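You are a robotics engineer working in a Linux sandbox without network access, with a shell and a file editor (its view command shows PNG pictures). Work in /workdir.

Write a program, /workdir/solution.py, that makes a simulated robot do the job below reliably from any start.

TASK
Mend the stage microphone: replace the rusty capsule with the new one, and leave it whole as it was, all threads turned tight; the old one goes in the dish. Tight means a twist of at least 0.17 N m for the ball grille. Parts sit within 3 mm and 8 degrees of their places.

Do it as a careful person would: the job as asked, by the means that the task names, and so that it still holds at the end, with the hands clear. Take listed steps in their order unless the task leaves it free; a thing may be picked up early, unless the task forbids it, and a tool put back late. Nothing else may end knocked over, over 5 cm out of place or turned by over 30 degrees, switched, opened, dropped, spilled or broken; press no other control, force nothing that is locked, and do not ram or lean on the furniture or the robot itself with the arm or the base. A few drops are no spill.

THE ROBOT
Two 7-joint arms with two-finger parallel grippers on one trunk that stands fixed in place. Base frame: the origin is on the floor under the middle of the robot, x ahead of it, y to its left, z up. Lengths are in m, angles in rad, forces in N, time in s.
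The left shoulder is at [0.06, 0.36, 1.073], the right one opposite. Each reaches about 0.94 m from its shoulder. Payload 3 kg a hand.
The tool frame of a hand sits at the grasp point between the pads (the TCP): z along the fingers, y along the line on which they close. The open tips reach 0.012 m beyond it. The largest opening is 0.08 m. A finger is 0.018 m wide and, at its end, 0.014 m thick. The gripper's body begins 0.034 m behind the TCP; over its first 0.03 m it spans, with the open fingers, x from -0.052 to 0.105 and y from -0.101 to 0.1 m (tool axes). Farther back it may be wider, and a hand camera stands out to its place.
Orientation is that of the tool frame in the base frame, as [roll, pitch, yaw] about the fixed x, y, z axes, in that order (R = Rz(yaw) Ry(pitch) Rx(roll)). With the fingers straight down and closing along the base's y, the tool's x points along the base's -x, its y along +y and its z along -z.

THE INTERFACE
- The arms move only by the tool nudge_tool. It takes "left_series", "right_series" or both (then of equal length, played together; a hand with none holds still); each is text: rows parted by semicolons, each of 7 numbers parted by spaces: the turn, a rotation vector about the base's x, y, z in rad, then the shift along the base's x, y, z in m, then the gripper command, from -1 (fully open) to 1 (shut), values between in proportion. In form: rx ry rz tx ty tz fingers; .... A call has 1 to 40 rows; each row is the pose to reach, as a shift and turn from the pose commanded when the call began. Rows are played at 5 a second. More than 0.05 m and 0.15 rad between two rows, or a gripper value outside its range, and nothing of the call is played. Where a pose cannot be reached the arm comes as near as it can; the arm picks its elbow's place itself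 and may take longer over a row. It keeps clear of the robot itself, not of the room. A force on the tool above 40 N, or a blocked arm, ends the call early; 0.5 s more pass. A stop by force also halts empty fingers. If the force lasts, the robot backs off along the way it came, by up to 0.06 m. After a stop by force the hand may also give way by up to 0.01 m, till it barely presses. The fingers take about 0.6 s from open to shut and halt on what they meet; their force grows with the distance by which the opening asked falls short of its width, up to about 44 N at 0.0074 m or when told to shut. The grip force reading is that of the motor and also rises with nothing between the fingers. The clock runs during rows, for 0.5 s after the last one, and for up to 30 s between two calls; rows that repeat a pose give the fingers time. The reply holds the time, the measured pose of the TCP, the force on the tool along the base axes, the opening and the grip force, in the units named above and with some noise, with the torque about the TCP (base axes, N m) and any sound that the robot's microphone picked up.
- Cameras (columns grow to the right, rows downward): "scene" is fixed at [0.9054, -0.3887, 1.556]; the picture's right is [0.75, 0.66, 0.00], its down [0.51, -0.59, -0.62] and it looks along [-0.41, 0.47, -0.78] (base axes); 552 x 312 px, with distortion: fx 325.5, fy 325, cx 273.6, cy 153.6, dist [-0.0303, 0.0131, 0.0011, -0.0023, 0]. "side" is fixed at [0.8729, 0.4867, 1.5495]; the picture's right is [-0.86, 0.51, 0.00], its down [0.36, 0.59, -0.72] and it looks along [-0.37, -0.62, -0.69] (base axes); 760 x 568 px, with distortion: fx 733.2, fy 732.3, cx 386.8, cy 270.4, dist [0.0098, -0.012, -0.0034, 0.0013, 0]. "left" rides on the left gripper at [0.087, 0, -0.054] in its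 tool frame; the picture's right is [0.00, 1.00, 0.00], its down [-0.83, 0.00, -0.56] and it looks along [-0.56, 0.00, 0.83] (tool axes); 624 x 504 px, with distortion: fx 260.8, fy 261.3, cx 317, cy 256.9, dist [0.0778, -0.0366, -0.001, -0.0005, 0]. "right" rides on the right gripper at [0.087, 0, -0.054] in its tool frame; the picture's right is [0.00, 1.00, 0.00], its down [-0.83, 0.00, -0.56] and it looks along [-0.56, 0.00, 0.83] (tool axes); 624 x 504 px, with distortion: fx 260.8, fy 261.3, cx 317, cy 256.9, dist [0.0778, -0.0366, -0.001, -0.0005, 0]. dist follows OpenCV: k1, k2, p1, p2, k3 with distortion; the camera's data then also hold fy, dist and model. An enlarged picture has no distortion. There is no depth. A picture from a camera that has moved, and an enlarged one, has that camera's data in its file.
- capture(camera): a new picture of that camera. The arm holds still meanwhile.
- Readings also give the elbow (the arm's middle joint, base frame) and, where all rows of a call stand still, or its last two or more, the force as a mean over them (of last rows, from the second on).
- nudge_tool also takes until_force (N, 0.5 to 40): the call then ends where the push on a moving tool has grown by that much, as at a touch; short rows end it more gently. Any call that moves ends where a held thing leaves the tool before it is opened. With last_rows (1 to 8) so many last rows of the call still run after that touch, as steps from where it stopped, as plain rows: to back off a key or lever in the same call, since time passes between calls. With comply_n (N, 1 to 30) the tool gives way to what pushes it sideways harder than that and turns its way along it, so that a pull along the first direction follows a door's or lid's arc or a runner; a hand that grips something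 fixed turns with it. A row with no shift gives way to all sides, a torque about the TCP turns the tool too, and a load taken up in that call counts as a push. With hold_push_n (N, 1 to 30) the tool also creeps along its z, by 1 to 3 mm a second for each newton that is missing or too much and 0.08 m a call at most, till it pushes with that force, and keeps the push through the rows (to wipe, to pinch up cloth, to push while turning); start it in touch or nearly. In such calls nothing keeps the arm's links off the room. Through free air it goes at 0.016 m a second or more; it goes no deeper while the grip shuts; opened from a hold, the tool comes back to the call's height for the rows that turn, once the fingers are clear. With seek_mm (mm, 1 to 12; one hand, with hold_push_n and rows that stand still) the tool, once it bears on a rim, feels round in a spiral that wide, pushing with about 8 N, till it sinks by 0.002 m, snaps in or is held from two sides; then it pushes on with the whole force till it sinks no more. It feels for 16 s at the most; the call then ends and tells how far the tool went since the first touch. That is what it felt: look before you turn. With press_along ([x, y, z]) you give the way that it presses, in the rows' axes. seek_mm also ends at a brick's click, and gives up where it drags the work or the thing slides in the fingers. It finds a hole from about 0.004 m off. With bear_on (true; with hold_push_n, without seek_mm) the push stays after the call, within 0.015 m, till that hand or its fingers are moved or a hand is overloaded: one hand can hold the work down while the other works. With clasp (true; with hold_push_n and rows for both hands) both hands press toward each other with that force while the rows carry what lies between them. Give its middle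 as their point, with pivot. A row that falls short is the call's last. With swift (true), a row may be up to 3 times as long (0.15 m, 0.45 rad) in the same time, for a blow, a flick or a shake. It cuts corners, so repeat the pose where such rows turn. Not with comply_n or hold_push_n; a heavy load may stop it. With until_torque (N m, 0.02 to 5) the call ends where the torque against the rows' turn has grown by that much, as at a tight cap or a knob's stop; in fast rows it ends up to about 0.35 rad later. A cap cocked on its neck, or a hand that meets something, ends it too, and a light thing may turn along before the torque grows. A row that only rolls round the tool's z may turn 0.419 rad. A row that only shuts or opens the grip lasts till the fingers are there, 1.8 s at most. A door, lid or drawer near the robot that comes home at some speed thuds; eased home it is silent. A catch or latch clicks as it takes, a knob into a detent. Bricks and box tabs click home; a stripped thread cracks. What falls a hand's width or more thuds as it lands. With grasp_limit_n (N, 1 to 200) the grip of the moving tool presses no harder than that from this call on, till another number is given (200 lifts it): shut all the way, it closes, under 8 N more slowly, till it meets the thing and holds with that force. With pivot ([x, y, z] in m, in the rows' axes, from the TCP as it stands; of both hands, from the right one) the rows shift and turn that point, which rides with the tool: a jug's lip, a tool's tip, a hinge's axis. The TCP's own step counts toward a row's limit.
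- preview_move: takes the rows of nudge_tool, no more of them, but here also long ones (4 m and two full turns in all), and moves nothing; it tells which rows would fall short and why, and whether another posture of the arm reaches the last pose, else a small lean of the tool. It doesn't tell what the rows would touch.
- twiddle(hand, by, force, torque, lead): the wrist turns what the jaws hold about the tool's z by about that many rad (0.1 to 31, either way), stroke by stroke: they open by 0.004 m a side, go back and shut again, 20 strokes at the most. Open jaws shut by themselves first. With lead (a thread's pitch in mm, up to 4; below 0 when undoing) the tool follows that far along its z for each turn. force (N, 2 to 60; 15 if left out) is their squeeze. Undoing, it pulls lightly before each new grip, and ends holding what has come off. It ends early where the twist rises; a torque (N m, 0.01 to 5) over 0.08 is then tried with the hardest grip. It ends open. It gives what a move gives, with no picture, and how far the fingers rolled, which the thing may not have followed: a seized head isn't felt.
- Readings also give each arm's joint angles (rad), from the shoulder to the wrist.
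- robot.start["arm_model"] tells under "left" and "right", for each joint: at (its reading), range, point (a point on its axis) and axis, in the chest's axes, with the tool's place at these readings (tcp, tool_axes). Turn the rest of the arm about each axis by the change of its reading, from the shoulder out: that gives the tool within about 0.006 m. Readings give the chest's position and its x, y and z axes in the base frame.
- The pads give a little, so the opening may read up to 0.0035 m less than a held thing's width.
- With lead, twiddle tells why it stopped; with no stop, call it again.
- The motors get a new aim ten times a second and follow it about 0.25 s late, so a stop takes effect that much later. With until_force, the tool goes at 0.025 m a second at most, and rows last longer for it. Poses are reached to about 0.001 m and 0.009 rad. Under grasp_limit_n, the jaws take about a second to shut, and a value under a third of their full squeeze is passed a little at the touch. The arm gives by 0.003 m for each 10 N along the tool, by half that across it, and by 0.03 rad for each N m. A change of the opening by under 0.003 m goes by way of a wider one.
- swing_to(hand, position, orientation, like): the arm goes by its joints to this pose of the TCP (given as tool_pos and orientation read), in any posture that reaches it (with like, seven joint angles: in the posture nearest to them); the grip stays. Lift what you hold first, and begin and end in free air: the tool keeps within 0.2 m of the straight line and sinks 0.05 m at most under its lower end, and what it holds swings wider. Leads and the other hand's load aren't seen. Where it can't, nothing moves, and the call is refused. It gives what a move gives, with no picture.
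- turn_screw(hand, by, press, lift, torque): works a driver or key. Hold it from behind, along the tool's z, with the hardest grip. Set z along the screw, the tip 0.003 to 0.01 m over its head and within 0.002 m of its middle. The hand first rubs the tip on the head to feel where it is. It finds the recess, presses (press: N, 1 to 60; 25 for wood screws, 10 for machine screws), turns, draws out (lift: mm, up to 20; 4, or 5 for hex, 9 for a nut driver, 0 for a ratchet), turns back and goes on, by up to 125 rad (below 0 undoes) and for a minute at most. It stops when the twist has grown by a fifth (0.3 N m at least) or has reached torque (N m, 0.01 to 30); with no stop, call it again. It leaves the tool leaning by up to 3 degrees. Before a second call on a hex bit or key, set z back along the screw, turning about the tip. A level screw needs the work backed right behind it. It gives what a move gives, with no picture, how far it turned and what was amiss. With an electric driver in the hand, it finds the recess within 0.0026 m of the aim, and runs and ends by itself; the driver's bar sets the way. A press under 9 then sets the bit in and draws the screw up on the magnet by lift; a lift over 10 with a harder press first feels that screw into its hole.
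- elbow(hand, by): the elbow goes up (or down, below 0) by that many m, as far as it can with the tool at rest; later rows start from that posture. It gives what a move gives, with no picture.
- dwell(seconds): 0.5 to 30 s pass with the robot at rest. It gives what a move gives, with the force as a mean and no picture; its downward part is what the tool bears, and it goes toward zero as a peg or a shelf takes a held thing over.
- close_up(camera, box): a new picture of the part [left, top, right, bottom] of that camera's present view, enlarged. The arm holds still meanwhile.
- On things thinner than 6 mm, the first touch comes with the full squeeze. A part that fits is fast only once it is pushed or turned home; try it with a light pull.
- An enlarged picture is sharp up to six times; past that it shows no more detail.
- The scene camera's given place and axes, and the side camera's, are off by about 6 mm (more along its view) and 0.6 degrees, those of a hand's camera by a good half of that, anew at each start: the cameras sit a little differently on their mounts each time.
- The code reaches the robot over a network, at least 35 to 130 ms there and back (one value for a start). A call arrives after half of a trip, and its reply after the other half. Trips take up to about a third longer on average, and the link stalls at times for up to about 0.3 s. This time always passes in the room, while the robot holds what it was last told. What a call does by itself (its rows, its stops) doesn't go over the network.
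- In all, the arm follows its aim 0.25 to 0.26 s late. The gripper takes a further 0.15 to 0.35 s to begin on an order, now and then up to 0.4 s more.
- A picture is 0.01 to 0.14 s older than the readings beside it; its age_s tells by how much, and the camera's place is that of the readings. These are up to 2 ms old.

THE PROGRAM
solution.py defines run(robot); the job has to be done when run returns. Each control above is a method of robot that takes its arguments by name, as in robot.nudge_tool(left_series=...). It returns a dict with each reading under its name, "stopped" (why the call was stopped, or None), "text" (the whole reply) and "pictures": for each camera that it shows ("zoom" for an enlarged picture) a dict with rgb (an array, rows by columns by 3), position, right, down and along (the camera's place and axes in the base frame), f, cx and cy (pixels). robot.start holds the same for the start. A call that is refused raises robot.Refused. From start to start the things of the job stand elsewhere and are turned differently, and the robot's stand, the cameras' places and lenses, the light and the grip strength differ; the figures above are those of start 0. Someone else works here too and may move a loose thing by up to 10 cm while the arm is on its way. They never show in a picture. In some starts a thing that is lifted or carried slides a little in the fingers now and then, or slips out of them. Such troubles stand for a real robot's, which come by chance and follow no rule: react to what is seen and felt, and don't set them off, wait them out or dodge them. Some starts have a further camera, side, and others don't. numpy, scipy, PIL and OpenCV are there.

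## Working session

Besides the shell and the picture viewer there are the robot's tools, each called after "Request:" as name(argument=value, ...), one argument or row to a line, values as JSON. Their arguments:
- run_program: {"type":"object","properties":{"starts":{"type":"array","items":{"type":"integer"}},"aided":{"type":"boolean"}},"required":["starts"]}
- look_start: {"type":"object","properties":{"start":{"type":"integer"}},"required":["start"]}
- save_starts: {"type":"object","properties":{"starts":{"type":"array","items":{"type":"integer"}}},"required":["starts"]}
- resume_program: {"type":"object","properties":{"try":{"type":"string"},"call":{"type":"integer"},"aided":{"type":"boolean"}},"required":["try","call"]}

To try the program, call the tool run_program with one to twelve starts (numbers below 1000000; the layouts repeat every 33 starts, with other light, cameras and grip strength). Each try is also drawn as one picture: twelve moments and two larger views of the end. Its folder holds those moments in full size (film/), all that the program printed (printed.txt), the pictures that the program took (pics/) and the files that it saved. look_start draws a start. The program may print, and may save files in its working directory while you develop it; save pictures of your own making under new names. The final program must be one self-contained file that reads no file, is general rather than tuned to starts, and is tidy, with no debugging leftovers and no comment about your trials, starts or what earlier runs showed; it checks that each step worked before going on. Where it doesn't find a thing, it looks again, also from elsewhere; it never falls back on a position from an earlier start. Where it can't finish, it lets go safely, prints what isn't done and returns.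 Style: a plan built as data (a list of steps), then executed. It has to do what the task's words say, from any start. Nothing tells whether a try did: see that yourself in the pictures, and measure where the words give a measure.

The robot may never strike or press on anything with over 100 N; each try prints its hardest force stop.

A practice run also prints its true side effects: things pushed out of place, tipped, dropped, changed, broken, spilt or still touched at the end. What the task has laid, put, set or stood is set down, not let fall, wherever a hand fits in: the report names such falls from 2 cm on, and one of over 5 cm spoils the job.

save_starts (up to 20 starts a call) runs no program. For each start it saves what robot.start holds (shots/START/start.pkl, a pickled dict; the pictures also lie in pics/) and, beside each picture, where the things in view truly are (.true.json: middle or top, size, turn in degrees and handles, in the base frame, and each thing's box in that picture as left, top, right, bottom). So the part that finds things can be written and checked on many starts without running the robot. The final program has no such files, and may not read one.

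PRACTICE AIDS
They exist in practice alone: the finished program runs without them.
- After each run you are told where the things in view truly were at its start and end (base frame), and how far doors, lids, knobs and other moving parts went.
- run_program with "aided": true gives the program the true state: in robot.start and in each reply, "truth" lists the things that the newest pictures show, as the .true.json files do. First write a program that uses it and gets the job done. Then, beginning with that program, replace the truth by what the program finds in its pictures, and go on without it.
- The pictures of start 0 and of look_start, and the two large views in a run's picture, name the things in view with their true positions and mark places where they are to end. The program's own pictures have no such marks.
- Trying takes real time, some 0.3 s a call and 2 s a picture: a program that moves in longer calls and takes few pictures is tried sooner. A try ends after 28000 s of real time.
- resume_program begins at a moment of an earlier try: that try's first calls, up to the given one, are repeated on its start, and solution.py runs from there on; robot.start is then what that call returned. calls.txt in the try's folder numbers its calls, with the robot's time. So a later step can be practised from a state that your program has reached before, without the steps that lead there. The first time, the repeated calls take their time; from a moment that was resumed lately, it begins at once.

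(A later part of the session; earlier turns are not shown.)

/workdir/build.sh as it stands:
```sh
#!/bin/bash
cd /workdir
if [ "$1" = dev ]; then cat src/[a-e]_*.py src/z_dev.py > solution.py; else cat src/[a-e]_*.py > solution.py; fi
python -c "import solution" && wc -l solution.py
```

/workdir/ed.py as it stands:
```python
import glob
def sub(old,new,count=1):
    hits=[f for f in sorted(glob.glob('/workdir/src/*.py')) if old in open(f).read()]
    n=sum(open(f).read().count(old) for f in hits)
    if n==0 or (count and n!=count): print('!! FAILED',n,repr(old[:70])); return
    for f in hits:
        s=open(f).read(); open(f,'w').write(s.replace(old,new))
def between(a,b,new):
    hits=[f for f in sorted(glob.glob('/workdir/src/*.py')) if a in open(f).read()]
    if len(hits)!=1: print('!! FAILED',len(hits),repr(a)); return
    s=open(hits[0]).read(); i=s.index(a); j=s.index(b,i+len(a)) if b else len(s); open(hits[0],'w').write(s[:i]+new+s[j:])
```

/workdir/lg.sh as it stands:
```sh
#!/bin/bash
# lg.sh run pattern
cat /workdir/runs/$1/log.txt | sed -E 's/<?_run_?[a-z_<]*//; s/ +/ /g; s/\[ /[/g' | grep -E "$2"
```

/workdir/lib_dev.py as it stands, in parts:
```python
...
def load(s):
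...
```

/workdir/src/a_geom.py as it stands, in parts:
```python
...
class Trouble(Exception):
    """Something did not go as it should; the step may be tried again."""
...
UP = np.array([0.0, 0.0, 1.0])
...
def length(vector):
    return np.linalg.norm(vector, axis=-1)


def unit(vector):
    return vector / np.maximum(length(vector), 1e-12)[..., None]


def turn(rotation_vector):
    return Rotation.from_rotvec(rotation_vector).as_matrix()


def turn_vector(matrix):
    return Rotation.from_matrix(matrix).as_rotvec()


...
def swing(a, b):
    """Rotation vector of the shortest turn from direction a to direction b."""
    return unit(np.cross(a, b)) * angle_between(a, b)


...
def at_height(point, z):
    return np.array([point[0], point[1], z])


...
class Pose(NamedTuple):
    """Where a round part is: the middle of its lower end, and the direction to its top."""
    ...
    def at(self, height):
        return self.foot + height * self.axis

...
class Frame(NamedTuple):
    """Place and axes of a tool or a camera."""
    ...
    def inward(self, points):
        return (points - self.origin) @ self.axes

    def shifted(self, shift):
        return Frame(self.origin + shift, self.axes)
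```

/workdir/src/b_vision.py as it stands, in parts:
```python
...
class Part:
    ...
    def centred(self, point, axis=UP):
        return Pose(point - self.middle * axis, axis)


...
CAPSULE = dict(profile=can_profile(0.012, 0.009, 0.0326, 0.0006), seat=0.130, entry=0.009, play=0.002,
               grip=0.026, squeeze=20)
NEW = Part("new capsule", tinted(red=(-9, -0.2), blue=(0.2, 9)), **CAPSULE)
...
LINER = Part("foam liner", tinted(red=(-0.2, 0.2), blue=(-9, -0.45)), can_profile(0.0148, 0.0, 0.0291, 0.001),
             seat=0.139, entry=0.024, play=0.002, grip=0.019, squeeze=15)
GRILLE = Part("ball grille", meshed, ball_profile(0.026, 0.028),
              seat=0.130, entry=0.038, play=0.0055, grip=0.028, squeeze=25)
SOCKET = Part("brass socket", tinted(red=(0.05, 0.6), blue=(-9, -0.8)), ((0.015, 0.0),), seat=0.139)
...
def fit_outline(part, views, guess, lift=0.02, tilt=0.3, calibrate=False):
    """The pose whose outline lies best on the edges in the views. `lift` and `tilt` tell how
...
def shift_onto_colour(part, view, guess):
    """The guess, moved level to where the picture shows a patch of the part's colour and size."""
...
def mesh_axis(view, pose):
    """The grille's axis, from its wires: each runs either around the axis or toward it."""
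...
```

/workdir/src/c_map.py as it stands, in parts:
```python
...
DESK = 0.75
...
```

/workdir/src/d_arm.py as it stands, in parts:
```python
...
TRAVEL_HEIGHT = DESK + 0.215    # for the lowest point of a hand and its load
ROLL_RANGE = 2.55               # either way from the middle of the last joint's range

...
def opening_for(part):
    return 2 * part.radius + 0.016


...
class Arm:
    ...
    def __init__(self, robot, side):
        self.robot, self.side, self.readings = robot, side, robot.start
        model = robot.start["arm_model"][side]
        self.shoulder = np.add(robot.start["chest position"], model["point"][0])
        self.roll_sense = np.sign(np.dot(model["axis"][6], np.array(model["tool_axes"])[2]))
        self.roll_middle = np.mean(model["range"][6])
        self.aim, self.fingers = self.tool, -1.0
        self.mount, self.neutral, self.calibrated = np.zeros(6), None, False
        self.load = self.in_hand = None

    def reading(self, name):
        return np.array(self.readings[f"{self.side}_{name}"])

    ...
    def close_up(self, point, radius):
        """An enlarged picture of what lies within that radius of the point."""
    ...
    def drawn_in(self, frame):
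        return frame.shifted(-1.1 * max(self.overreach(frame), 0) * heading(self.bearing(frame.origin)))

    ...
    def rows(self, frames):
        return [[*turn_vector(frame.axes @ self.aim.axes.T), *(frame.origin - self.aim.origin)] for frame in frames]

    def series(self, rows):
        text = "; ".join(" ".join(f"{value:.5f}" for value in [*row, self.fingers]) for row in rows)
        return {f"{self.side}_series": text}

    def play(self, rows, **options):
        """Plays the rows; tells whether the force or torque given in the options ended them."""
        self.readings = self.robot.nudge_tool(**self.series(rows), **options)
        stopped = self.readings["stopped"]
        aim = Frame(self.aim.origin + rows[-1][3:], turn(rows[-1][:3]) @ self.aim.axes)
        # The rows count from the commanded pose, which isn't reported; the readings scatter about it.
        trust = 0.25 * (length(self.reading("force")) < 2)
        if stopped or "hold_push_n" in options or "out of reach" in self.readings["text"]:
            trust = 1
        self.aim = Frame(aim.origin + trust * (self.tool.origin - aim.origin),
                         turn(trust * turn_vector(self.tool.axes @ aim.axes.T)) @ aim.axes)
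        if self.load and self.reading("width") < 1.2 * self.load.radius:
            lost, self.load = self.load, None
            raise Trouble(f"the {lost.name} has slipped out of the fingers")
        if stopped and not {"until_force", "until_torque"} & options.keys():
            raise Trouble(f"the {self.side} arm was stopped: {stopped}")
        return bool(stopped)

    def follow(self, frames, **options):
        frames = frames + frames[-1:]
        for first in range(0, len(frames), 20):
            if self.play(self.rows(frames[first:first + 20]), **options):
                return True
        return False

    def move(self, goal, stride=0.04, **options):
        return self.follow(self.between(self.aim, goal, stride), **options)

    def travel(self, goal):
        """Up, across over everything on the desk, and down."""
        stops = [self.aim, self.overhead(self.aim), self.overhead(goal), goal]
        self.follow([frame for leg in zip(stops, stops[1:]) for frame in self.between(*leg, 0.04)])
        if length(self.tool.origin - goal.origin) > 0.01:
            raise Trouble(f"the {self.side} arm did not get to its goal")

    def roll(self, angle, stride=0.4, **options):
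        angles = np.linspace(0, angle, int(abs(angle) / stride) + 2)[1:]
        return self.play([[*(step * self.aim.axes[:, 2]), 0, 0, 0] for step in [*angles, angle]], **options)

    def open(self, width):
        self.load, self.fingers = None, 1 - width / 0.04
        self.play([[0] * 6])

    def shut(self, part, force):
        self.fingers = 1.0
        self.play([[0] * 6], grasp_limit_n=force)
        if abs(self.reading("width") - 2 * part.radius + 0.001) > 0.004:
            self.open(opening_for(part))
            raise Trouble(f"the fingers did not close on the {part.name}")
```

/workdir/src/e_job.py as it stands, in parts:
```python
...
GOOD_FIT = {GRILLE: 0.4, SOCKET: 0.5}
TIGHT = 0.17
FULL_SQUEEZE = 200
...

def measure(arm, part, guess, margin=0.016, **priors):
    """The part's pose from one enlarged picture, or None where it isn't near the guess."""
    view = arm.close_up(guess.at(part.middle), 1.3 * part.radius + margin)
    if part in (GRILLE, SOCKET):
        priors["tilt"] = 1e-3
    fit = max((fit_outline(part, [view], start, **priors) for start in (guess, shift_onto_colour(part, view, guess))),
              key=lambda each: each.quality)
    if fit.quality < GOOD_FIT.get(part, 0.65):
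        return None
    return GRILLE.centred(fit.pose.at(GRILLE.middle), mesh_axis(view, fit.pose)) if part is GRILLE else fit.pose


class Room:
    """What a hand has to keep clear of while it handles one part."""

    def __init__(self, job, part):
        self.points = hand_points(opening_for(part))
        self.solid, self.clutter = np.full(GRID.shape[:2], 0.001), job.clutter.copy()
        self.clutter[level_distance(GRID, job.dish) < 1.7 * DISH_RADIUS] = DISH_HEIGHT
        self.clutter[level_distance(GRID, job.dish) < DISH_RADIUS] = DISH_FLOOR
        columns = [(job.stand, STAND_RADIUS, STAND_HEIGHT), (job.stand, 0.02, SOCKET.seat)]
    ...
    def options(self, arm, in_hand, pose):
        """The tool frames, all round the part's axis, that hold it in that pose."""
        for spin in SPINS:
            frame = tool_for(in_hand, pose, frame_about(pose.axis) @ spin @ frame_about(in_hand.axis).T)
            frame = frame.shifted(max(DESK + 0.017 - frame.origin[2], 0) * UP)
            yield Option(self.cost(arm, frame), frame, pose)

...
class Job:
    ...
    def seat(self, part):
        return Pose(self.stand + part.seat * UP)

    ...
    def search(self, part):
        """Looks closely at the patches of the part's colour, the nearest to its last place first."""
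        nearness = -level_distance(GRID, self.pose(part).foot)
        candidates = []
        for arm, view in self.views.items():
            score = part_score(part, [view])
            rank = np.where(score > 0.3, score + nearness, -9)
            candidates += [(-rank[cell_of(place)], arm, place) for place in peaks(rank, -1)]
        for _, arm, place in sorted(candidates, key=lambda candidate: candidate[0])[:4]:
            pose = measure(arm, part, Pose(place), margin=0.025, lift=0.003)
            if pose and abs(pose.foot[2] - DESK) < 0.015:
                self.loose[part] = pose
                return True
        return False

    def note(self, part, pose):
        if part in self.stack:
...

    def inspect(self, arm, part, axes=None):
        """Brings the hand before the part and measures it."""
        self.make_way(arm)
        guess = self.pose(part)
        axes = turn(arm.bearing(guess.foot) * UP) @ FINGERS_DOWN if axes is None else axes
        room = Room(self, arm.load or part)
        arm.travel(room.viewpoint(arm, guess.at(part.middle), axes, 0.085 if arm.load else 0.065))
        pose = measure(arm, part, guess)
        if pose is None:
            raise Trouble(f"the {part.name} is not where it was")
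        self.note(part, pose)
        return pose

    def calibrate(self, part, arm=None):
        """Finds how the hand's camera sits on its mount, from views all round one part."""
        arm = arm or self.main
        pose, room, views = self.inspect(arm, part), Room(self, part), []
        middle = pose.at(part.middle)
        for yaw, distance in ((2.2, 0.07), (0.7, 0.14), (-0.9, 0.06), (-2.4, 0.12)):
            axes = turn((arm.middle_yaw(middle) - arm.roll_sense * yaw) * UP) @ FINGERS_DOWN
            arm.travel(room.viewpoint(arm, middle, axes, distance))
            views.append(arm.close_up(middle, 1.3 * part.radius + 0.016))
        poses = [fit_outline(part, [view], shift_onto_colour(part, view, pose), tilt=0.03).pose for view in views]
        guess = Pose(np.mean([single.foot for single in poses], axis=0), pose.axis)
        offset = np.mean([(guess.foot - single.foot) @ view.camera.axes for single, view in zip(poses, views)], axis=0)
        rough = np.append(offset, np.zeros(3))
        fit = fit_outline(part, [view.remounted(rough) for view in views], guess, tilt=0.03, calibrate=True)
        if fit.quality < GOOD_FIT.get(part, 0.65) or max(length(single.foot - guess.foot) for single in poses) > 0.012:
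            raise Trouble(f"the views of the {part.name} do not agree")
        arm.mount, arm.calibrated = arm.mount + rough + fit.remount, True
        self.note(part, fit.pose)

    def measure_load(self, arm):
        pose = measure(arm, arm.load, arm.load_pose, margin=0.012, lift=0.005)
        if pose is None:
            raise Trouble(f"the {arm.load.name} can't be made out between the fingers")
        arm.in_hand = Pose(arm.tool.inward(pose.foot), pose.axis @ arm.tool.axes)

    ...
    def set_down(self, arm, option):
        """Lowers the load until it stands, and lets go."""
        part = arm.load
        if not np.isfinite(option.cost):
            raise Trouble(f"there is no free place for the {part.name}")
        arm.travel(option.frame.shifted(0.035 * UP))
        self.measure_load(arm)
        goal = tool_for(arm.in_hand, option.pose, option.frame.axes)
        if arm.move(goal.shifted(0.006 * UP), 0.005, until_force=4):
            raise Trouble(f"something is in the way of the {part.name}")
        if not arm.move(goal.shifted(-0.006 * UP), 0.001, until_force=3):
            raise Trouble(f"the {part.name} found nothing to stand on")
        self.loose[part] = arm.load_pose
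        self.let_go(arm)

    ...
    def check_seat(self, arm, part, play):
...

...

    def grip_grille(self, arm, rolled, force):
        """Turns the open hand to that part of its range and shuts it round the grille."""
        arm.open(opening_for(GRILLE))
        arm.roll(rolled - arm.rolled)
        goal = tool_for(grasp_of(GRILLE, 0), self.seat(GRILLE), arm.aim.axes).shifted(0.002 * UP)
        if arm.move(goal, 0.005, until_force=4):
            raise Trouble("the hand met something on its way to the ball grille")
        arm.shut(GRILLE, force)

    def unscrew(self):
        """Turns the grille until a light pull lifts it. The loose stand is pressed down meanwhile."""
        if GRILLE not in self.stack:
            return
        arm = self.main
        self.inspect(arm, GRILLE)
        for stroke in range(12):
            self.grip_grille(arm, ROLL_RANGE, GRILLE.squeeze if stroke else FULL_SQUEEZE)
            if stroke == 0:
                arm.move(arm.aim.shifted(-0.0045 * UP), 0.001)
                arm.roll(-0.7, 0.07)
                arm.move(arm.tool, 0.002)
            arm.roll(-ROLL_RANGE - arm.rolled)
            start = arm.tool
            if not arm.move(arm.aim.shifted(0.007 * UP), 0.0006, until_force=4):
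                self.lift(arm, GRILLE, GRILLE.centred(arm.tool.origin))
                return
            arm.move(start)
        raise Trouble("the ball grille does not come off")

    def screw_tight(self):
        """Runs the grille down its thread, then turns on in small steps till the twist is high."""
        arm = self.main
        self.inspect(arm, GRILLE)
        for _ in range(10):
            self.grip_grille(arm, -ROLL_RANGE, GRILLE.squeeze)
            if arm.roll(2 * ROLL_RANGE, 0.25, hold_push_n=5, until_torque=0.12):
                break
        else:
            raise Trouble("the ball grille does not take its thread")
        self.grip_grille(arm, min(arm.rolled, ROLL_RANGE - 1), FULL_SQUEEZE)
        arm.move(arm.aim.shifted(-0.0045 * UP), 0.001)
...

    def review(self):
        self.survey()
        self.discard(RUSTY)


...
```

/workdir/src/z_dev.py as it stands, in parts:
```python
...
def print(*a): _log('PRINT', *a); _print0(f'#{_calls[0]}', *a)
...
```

```bash
cd /workdir; python - <<'EOF'
from ed import *
between('def measure(arm','class Room','''def measure(arm, part, guesses, margin=0.016, **priors):
    """The part's pose from one enlarged picture, or None where it is near none of the guesses."""
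    view = arm.close_up(np.mean([guess.at(part.middle) for guess in guesses], axis=0), 1.3 * part.radius + margin)
    if part in (GRILLE, SOCKET):
        priors["tilt"] = 1e-3
    starts = guesses[:1] + [shift_onto_colour(part, view, guess) for guess in guesses]
    fit = max((fit_outline(part, [view], start, **priors) for start in starts), key=lambda each: each.quality)
    if fit.quality < GOOD_FIT.get(part, 0.65):
        return None
    return GRILLE.centred(fit.pose.at(GRILLE.middle), mesh_axis(view, fit.pose)) if part is GRILLE else fit.pose


''')
sub("measure(arm, part, Pose(place), margin=0.025, lift=0.003)","measure(arm, part, [Pose(place)], margin=0.025, lift=0.003)")
sub("pose = measure(arm, part, guess)","pose = measure(arm, part, [guess])")
sub("        pose = measure(arm, arm.load, arm.load_pose, margin=0.012, lift=0.005)\n",
"""        foot, axis = arm.load_pose
        pose = measure(arm, arm.load, [Pose(foot - slide * UP, axis) for slide in (0, 0.01, 0.02)], lift=0.008)
""")
sub("guess = Pose(np.mean([single.foot for single in poses], axis=0), pose.axis)","guess = Pose(at_height(np.mean([single.foot for single in poses], axis=0), height), pose.axis)")
sub("        middle = pose.at(part.middle)\n        for yaw","        middle, height = pose.at(part.middle), DESK + part.seat * (part in self.stack)\n        for yaw")
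sub("for view in views], guess, tilt=0.03, calibrate=True)","for view in views], guess, 1e-4, 0.03, calibrate=True)")
sub("grip=0.026, squeeze=20","grip=0.025, squeeze=20"); sub("grip=0.019","grip=0.017"); sub("grip=0.028","grip=0.024")
sub("arm.travel(option.frame.shifted(0.035 * UP))","arm.travel(arm.drawn_in(option.frame.shifted(0.06 * UP)))")
sub('''            lost, self.load = self.load, None
''','''            lost = self.load
            self.open(opening_for(lost))
''')
sub('''        if stopped and not {"until_force", "until_torque"} & options.keys():''','''        if stopped and np.any(rows) and not {"until_force", "until_torque"} & options.keys():''')
between('    def grip_grille','    def review','''    def grip_grille(self, arm, rolled, force):
        """Turns the open hand to that part of its range and shuts it round the grille."""
        arm.roll(rolled - arm.rolled)
        pose = measure(arm, GRILLE, [self.seat(GRILLE)], margin=0.008, lift=0.002)
        if pose is None:
            raise Trouble("the ball grille is not where it was")
        self.note(GRILLE, pose)
        upright = turn(swing(arm.aim.axes[:, 2], -UP)) @ arm.aim.axes
        if arm.move(Frame(pose.at(GRILLE.middle), upright), 0.005, until_force=4):
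            raise Trouble("the hand met something on its way to the ball grille")
        arm.shut(GRILLE, force)

    def unscrew(self):
        """Turns the grille until a light pull lifts it. The push keeps the loose stand from turning."""
        arm = self.main
        arm.open(opening_for(GRILLE))
        self.inspect(arm, GRILLE)
        for stroke in range(12):
            self.grip_grille(arm, ROLL_RANGE, GRILLE.squeeze if stroke else FULL_SQUEEZE)
            if stroke == 0:
                arm.move(arm.aim.shifted(-0.0045 * UP), 0.001)
                arm.roll(-0.7, 0.07)
                arm.move(arm.tool, 0.002)
            arm.roll(-ROLL_RANGE - 0.3 - arm.rolled, 0.3, hold_push_n=6)
            pressed = arm.aim
            held_back = arm.move(pressed.shifted(0.007 * UP), 0.0006, until_force=10)
            arm.move(pressed, 0.002)
            arm.open(opening_for(GRILLE))
            arm.move(Frame(self.seat(GRILLE).at(GRILLE.middle + 0.003), arm.aim.axes))
            if not held_back:
                return
        raise Trouble("the ball grille does not come off")

    def screw_tight(self):
        """Runs the grille down its thread, then turns on in small steps till the twist is high."""
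        arm = self.main
        arm.open(opening_for(GRILLE))
        self.inspect(arm, GRILLE)
        for _ in range(10):
            self.grip_grille(arm, -ROLL_RANGE, GRILLE.squeeze)
            home = arm.roll(2 * ROLL_RANGE, 0.25, hold_push_n=5, until_torque=0.12)
            arm.open(opening_for(GRILLE))
            arm.move(Frame(self.seat(GRILLE).at(GRILLE.middle + 0.003), arm.aim.axes))
            if home:
                break
        else:
            raise Trouble("the ball grille does not take its thread")
        self.grip_grille(arm, min(arm.rolled, ROLL_RANGE - 1), FULL_SQUEEZE)
        arm.move(arm.aim.shifted(-0.0045 * UP), 0.001)
        twists = []
        while len(twists) < 16 and max(twists, default=0) < 2 * TIGHT and np.sum(np.array(twists) > 1.25 * TIGHT) < 5:
            arm.roll(0.06, 0.03)
            twists.append(arm.reading("wrist_torque")[2])
        arm.move(arm.tool, 0.002)
        arm.open(opening_for(GRILLE))
        self.check_seat(arm, GRILLE, 0.0018)
        if max(twists) < 1.25 * TIGHT:
            raise Trouble("the ball grille is not tight")
        print(f"The ball grille was tightened with {max(twists):.2f} N m.")

''')
EOF
./lg.sh 014_start4 '.' | sed -n '/STEP put the liner/,$p' | grep -v "fit \|view" | sed -E 's/q\[[^]]*\]//; s/\{.*\}//; s/MIC.*z0.7[0-9]*//; s/the commanded.*//' | cut -c1-170;./build.sh dev
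```

```text
STEP put the liner back call 122 cpu10
 #123 t221.2 l open<pick<fetch<mount n1 p[788. 168.2 965.2] err[-0.51 0.2 -0.2 ] F[-0.1 1. -0.5] Mz0.01 w0.0452   tilt0 yaw-104.0
 #124 t224.2 l travel<inspect<pick<fetch<mount n12 p[799.6 318.5 830.1] err[1.21 -1.6 0.08] F[-0.1 -0.7 -0.2] Mz0.0 w0.0452   tilt0 yaw-104.0
 MEASURE inspect<pick<fetch<mount foam liner [800.46 317.84 765.31] z750.8 tilt0.6 TRUE [800. 317. 764.] z0.75 tilt0 yaw-55.0
 #126 t228.0 l move<pick<fetch<mount n14 p[800.3 317.8 770.3] err[-0.16 -0.04 0.54] F[1.3 -0.4 -1. ] Mz0.0 w0.0452    tilt0 yaw-104.0
 #127 t230.4 l shut<pick<fetch<mount n1 p[800.3 317.6 770.2] err[-0.12 -0.23 0.31] F[-0.6 0.2 -0.2] Mz-0.01 w0.0295    tilt0 yaw-104.0
 #128 t232.6 l move<lift<pick<fetch<mount n5 p[800.1 318.6 789.3] err[-0.29 0.83 -0.67] F[-0.2 -0.9 0.3] Mz0.01 w0.0295  [800. 319. 784.] z0.77 tilt0 yaw-55.0  tilt0 yaw-
 #129 t237.3 l travel<inspect<mount n20 p[791.8 175.1 996.5] err[0.56 2.09 1.5 ] F[0.3 1. -0.1] Mz-0.02 w0.0295  [792. 176. 991.] z0.976 tilt0 yaw-161.0  tilt0 yaw-104.0
 #130 t238.5 l travel<inspect<mount n3 p[790.8 163.1 985. ] err[0.21 0.45 -0.79] F[-0.7 -1. 0.1] Mz0.01 w0.0295  [791. 164. 980.] z0.965 tilt1 yaw-169.0  tilt0 yaw-104.0
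 MEASURE inspect<mount new capsule [790.76 163.19 897.19] z880.9 tilt0.8 TRUE [790. 163. 897.] z0.88 tilt0 yaw137.0
 MEASURE measure_load<mount foam liner [791.53 164.22 980.05] z965.5 tilt0.9 TRUE [791. 164. 980.] z0.965 tilt1 yaw-169.0
 #133 t240.7 l move<mount n5 p[789.4 161.9 936.1] err[-0.66 -0.3 -0.41] F[1.2 -0.3 -0.6] Mz-0.02 w0.0295  [789. 162. 931.] z0.916 tilt0 yaw-169.0  tilt0 yaw-104.0
 #134 t245.4 l move<mount n20 p[790.2 161.5 908.7] err[0.15 -0.7 1.29] F[-1.8 -0.1 4.1] Mz0.06 w0.0295   [790. 162. 904.] z0.889 tilt0 yaw-169.0  tilt0 yaw-104.0
 #135 t246.6 l move<mount n3 p[790.1 161.6 908.7] err[0.04 -0.6 4.19] F[2. -0.4 6.3] Mz-0.01 w0.0295   [790. 162. 904.] z0.889 tilt0 yaw-169.0  tilt0 yaw-104.0
 #136 t248.2 l open<let_go<mount n1 p[790. 161.5 908.6] err[-0.06 -0.7 4.09] F[0.4 -0.6 0.4] Mz0.02 w0.0454   tilt0 yaw-104.0
 #137 t249.9 l move<let_go<mount n5 p[789.8 162.5 950.3] err[-0.25 0.47 -0.24] F[-0.8 -0.3 0.3] Mz0.0 w0.0454   tilt0 yaw-104.0
 #138 t251.6 l travel<inspect<check_seat<mount n5 p[790.1 163.6 969.8] err[-0.52 0.38 1.25] F[0.1 -0.4 0.2] Mz-0.02 w0.0454   tilt0 yaw-104.0
 MEASURE inspect<check_seat<mount foam liner [790.71 163.01 904.06] z889.5 tilt0.8 TRUE [790. 162. 904.] z0.889 tilt0 yaw-169.0
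STEP put the grille back call 139 cpu11
 #140 t253.5 l open<pick<fetch<mount n1 p[790.1 163.1 970. ] err[-0.39 -0.21 1.14] F[-0.1 0.2 0.6] Mz0.0 w0.0685   tilt0 yaw-104.0
 #141 t257.7 l travel<inspect<pick<fetch<mount n18 p[706. 287.8 841. ] err[3.79 -1.92 -2.47] F[0.9 0.8 -0.1] Mz0.0 w0.0685   tilt0 yaw-104.0
 MEASURE inspect<pick<fetch<mount ball grille [702.97 289.02 777.44] z750.4 tilt0.6 TRUE [702. 288. 777.] z0.75 tilt0 yaw92.0
 #143 t261.7 l move<pick<fetch<mount n14 p[703.4 289.2 777.3] err[0.45 0.18 -1.14] F[-0.8 -0.4 -0.4] Mz-0.01 w0.0685    tilt0 yaw-104.0
 #144 t263.3 l shut<pick<fetch<mount n1 p[703.5 289.1 777.2] err[0.43 0.04 -0.95] F[-0.5 0.9 -0.3] Mz0.0 w0.0508    tilt0 yaw-104.0
 #145 t264.9 l move<lift<pick<fetch<mount n5 p[702.2 289.7 797.2] err[-0.97 0.63 -0.71] F[0.8 -0.2 -0.6] Mz0.05 w0.0508  [702. 290. 797.] z0.77 tilt0 yaw92.0  tilt0 yaw-1
 #146 t267.9 l travel<inspect<mount n11 p[789.8 162.9 986.9] err[-1.8 0.13 -1.65] F[-0.3 0.1 0.7] Mz-0.04 w0.0508  [789. 163. 987.] z0.959 tilt1 yaw82.0  tilt0 yaw-104.0
 MEASURE inspect<mount foam liner [790.56 163.11 904.12] z889.6 tilt0.5 TRUE [790. 162. 904.] z0.889 tilt0 yaw-169.0
 MEASURE measure_load<mount ball grille [789.47 164.32 986.86] z959.9 tilt0.6 TRUE [789. 163. 986.] z0.959 tilt1 yaw82.0
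 #149 t270.0 l move<mount n4 p[789.9 161.7 948.4] err[-0.99 0.02 -0.65] F[-0.3 -0.3 -0.1] Mz-0.01 w0.0508  [789. 162. 948.] z0.921 tilt0 yaw82.0  tilt0 yaw-104.0
 #150 t274.6 l move<mount n20 p[791.4 162.4 919.9] err[0.6 0.71 0.58] F[-0.2 -0.8 -1.1] Mz-0.01 w0.0508   [791. 162. 919.] z0.892 tilt0 yaw82.0  tilt0 yaw-104.0
 >> nudge_tool stopped in row 8 (left hand): the force on the tool changed by as much as was asked; 
 #151 t276.9 l move<mount n12 p[790.9 162.8 910.1] err[0.01 1.12 7.05] F[-1.9 0.3 1.1] Mz0.04 w0.0507   [790. 163. 910.] z0.883 tilt0 yaw81.0  tilt0 yaw-104.0
 #152 t278.1 l open<let_go<mount n1 p[791.9 162.1 910.4] err[1. -0.7 0.3] F[-0.3 0.2 0.3] Mz0.0 w0.0678   tilt0 yaw-104.0
 #153 t279.7 l move<let_go<mount n5 p[791.6 161.2 955.7] err[0.45 -1.42 0.52] F[0.2 -0.2 0.8] Mz0.02 w0.0678   tilt0 yaw-104.0
 #154 t281.2 l travel<inspect<check_seat<mount n4 p[792.9 161.3 971.7] err[1.59 -2.31 -1.29] F[-1. 0.2 0.7] Mz0.01 w0.0678   tilt0 yaw-104.0
 MEASURE inspect<check_seat<mount ball grille [790.46 164.17 910.95] z883.9 tilt0.9 TRUE [790. 163. 910.] z0.883 tilt0 yaw81.0
STEP screw the grille tight call 155 cpu13
 #156 t283.1 l travel<inspect<screw_tight n4 p[790.8 164.3 972.7] err[0.36 0.13 -0.3 ] F[-0.2 -0.2 -0.9] Mz0.02 w0.0678   tilt0 yaw-104.0
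 MEASURE inspect<screw_tight ball grille [790.42 163.97 911.07] z884.1 tilt0.7 TRUE [790. 163. 910.] z0.883 tilt0 yaw81.0
 #158 t284.4 l open<grip_grille<screw_tight n1 p[790.7 164.2 972.6] err[0.17 -0. -0.33] F[-0.4 0.1 0.6] Mz0.02 w0.0678   tilt0 yaw-104.0
 #159 t286.2 l roll<grip_grille<screw_tight n6 p[788.7 164.4 974.1] err[-1.87 0.2 1.26] F[0. 0.4 0.3] Mz0.02 w0.0678   tilt0 yaw-104.0
 #160 t289.6 l move<grip_grille<screw_tight n14 p[789.5 163.7 911.2] err[-0.9 -0.28 1.2 ] F[0.3 0.8 0.8] Mz0.01 w0.0678    tilt0 yaw-104.0
 #161 t291.3 l shut<grip_grille<screw_tight n1 p[790.4 163.4 911.1] err[0.22 -0.51 0.8 ] F[1.9 -0.8 -0.3] Mz-0.04 w0.0504    tilt0 yaw-104.0
 #162 t296.4 l roll<screw_tight n22 p[789.9 163.2 909.2] err[-0.28 -0.71 -1.1 ] F[2.1 -0.8 4.3] Mz0.0 w0.0499    tilt0 yaw-104.0
 #163 t298.0 l open<grip_grille<screw_tight n1 p[789.9 163.2 909.2] err[0. 0. 0.] F[-0.4 -0.3 -0.6] Mz0.01 w0.0676   tilt0 yaw-104.0
 #164 t301.5 l roll<grip_grille<screw_tight n14 p[789.4 163.4 905.8] err[-0.5 0.2 -3.4] F[-0.7 0.2 1. ] Mz0.03 w0.0676   tilt0 yaw-104.0
 #165 t302.5 l move<grip_grille<screw_tight n2 p[790.2 164.3 907.3] err[-0.2 0.32 -2.7 ] F[-0.5 -0.7 0.1] Mz0.0 w0.0676    tilt0 yaw-104.0
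 #166 t304.4 l shut<grip_grille<screw_tight n1 p[790.5 164.1 907.5] err[0.15 0.04 -1.83] F[3.1 -1.4 0.4] Mz0.01 w0.0512    tilt0 yaw-104.0
 #167 t309.4 l roll<screw_tight n22 p[789.4 163.6 906.5] err[-0.95 -0.46 -2.83] F[-4. -1.1 6.6] Mz-0.01 w0.0512    tilt0 yaw-104.0
 #168 t311.1 l open<grip_grille<screw_tight n1 p[789.4 163.6 906.5] err[0. 0. 0.] F[0. 0.6 0.5] Mz-0.01 w0.0679   tilt0 yaw-104.0
 #169 t314.5 l roll<grip_grille<screw_tight n14 p[790. 164.5 903. ] err[0.6 0.9 -3.5] F[-0.2 0.6 -0.3] Mz0.01 w0.0679   tilt0 yaw-104.0
 #170 t315.5 l move<grip_grille<screw_tight n2 p[791.3 164.9 908. ] err[0.9 0.92 -2. ] F[0.3 0.7 0.5] Mz-0.03 w0.0679    tilt0 yaw-104.0
 #171 t317.4 l shut<grip_grille<screw_tight n1 p[790.9 165.1 907.9] err[0.27 0.89 -1.6 ] F[0.9 0. -0.1] Mz0.0 w0.0499    tilt0 yaw-104.0
 #172 t322.4 l roll<screw_tight n22 p[790.4 164. 906.9] err[-0.3 -0.43 -2.2 ] F[-4.7 -0.3 4.5] Mz0.0 w0.0495    tilt1 yaw-104.0
 #173 t324.5 l open<grip_grille<screw_tight n1 p[790.2 163.6 906.6] err[-0.2 -0.4 -0.3] F[0.7 -0.7 -0.8] Mz0.02 w0.0675   tilt0 yaw-104.0
 #174 t328.0 l roll<grip_grille<screw_tight n14 p[791. 164.8 903.9] err[0.65 0.9 -2.92] F[-0.6 0.5 -0.3] Mz0.03 w0.0675   tilt0 yaw-104.0
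 #175 t329.1 l move<grip_grille<screw_tight n2 p[791.1 164.5 907.3] err[0.7 0.52 -2.7 ] F[-0.1 -1.1 -0.1] Mz0.01 w0.0675    tilt0 yaw-104.0
 #176 t330.9 l shut<grip_grille<screw_tight n1 p[790.9 164.5 907.5] err[0.32 0.39 -1.83] F[-4.3 1.9 0.2] Mz0.0 w0.0504    tilt0 yaw-104.0
 >> nudge_tool stopped in row 16 (left hand): the torque grew by the amount asked; 
 #177 t334.5 l roll<screw_tight n22 p[789.4 163.3 906.2] err[-1.18 -0.81 -3.13] F[-3.1 3. 0.8] Mz-0.09 w0.05    tilt0 yaw-102.0
 #178 t336.0 l open<grip_grille<screw_tight n1 p[789.4 163.3 906.2] err[0. 0. 0.] F[0.3 0.7 -0.1] Mz0.0 w0.0678   tilt0 yaw-102.0
 #179 t337.0 l roll<grip_grille<screw_tight n2 p[789.4 163.3 906.2] err[0. 0. 0.] F[0.5 -0.1 0.1] Mz-0.01 w0.0678   tilt0 yaw-102.0
 #180 t338.1 l move<grip_grille<screw_tight n2 p[791.7 162.1 910.1] err[1.3 -1.88 0.1 ] F[0.4 0.6 0.2] Mz-0.02 w0.0678    tilt0 yaw-102.0
 #181 t339.6 l shut<grip_grille<screw_tight n1 p[791.4 163. 910.5] err[0.67 -0.51 0.47] F[-3.5 1.3 0.5] Mz0.0 w0.0495    tilt1 yaw-102.0
 #182 t341.5 l move<screw_tight n6 p[791. 163. 910.4] err[0.27 -0.51 4.87] F[-5.3 4.9 9.3] Mz-0.09 w0.0495   tilt1 yaw-102.0
 #183 t342.9 l roll<screw_tight n4 p[791.4 163.7 910.4] err[0.67 0.19 4.87] F[-5.2 2.7 7.6] Mz0.22 w0.0495   tilt0 yaw-103.0
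 #184 t344.3 l roll<screw_tight n4 p[792.6 165. 910.2] err[1.87 1.49 4.67] F[-2.7 5. 5.7] Mz0.08 w0.0495   tilt0 yaw-106.0
 #185 t345.9 l roll<screw_tight n4 p[793.2 165.5 910.1] err[2.47 1.99 4.57] F[0.7 5.4 5.5] Mz0.31 w0.0495   tilt0 yaw-107.0
 #186 t347.3 l roll<screw_tight n4 p[793.9 163.2 910.1] err[3.17 -0.31 4.57] F[5. -0.3 6.1] Mz0.24 w0.0495   tilt0 yaw-110.0
 #187 t348.8 l roll<screw_tight n4 p[794.1 162.6 910.1] err[3.37 -0.91 4.57] F[6.4 -0.2 6. ] Mz0.3 w0.0495   tilt0 yaw-111.0
 #188 t350.2 l roll<screw_tight n4 p[793.3 161.7 910.1] err[2.57 -1.81 4.57] F[5.5 -1.2 5.4] Mz0.29 w0.0495   tilt0 yaw-112.0
 #189 t351.7 l move<screw_tight n4 p[793.5 161.6 910. ] err[0.2 -0.1 -0.1] F[-1. 3.1 0.4] Mz-0.02 w0.0495   tilt0 yaw-112.0
 #190 t352.9 l open<screw_tight n1 p[793.8 159.9 910.2] err[0.5 -1.8 0.1] F[0.6 -0.4 -0.1] Mz0.0 w0.0675   tilt0 yaw-112.0
 #191 t354.8 l travel<inspect<check_seat<screw_tight n6 p[790.3 164.8 972.3] err[0.57 0.55 -0.7 ] F[-0.4 0.4 0.5] Mz0.01 w0.0675   tilt0 yaw-112.0
 MEASURE inspect<check_seat<screw_tight ball grille [794.54 162.84 907.91] z880.9 tilt1.0 TRUE [794. 162. 907.] z0.88 tilt0 yaw72.0
PRINT The ball grille was tightened with 0.31 N m.
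STEP draw back and check the dish call 192 cpu13
PRINT The microphone is mended, and the rusty capsule is in the dish.
1164 solution.py
```

```bash
cd /workdir; python - <<'EOF'
from ed import *
between('    def play(self','    def follow(','''    def play(self, rows, **options):
        """Plays the rows; tells whether the force or torque given in the options ended them."""
        self.readings = self.robot.nudge_tool(**self.series(rows), **options)
        stopped = self.readings["stopped"] or ""
        self.update_aim(np.array(rows[-1], float), stopped, options.get("hold_push_n", 0))
        if self.load and self.reading("width") < 1.2 * self.load.radius:
            lost = self.load
            self.open(opening_for(lost))
            raise Trouble(f"the {lost.name} has slipped out of the fingers")
        if stopped and "asked" not in stopped and np.any(rows):
            raise Trouble(f"the {self.side} arm was {stopped}")
        return bool(stopped)

    def update_aim(self, row, stopped, push):
        """Keeps track of the commanded pose: rows count from it, but it isn't reported."""
        rotation, shift, tool = row[:3], row[3:], self.tool
        if stopped:
            shift = unit(shift) * (unit(shift) @ (tool.origin - self.aim.origin))
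        aim = Frame(self.aim.origin + shift, tool.axes if stopped else turn(rotation) @ self.aim.axes)
        if push:
            aim = aim.shifted(aim.axes[:, 2] * (aim.inward(tool.origin)[2] + GIVE * push))
        trust = 0.25 * (length(shift) > 0.01 and length(self.reading("force")) < 2)
        if stopped and "asked" not in stopped or "out of reach" in self.readings["text"]:
            trust = 1
        self.aim = Frame(aim.origin + trust * (tool.origin - aim.origin),
                         turn(trust * turn_vector(tool.axes @ aim.axes.T)) @ aim.axes)

''')
sub("ROLL_RANGE = 2.55 ","GIVE = 0.0006                   # how far the arm yields for each newton along the tool\nROLL_RANGE = 2.55 ")
sub('''            pressed = arm.aim
            held_back = arm.move(pressed.shifted(0.007 * UP), 0.0006, until_force=10)
            arm.move(pressed, 0.002)
''','''            resting = arm.tool
            arm.move(resting)
            held_back = arm.move(resting.shifted(0.007 * UP), 0.0006, until_force=4)
            if not held_back:
                arm.move(resting, 0.002)
''')
sub("        frames = frames + frames[-1:]\n","        frames = frames + frames[-1:] * 2\n")
sub("        self.in_hand = None","",0) if False else None
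EOF
./build.sh dev
```

```text
1175 solution.py
```

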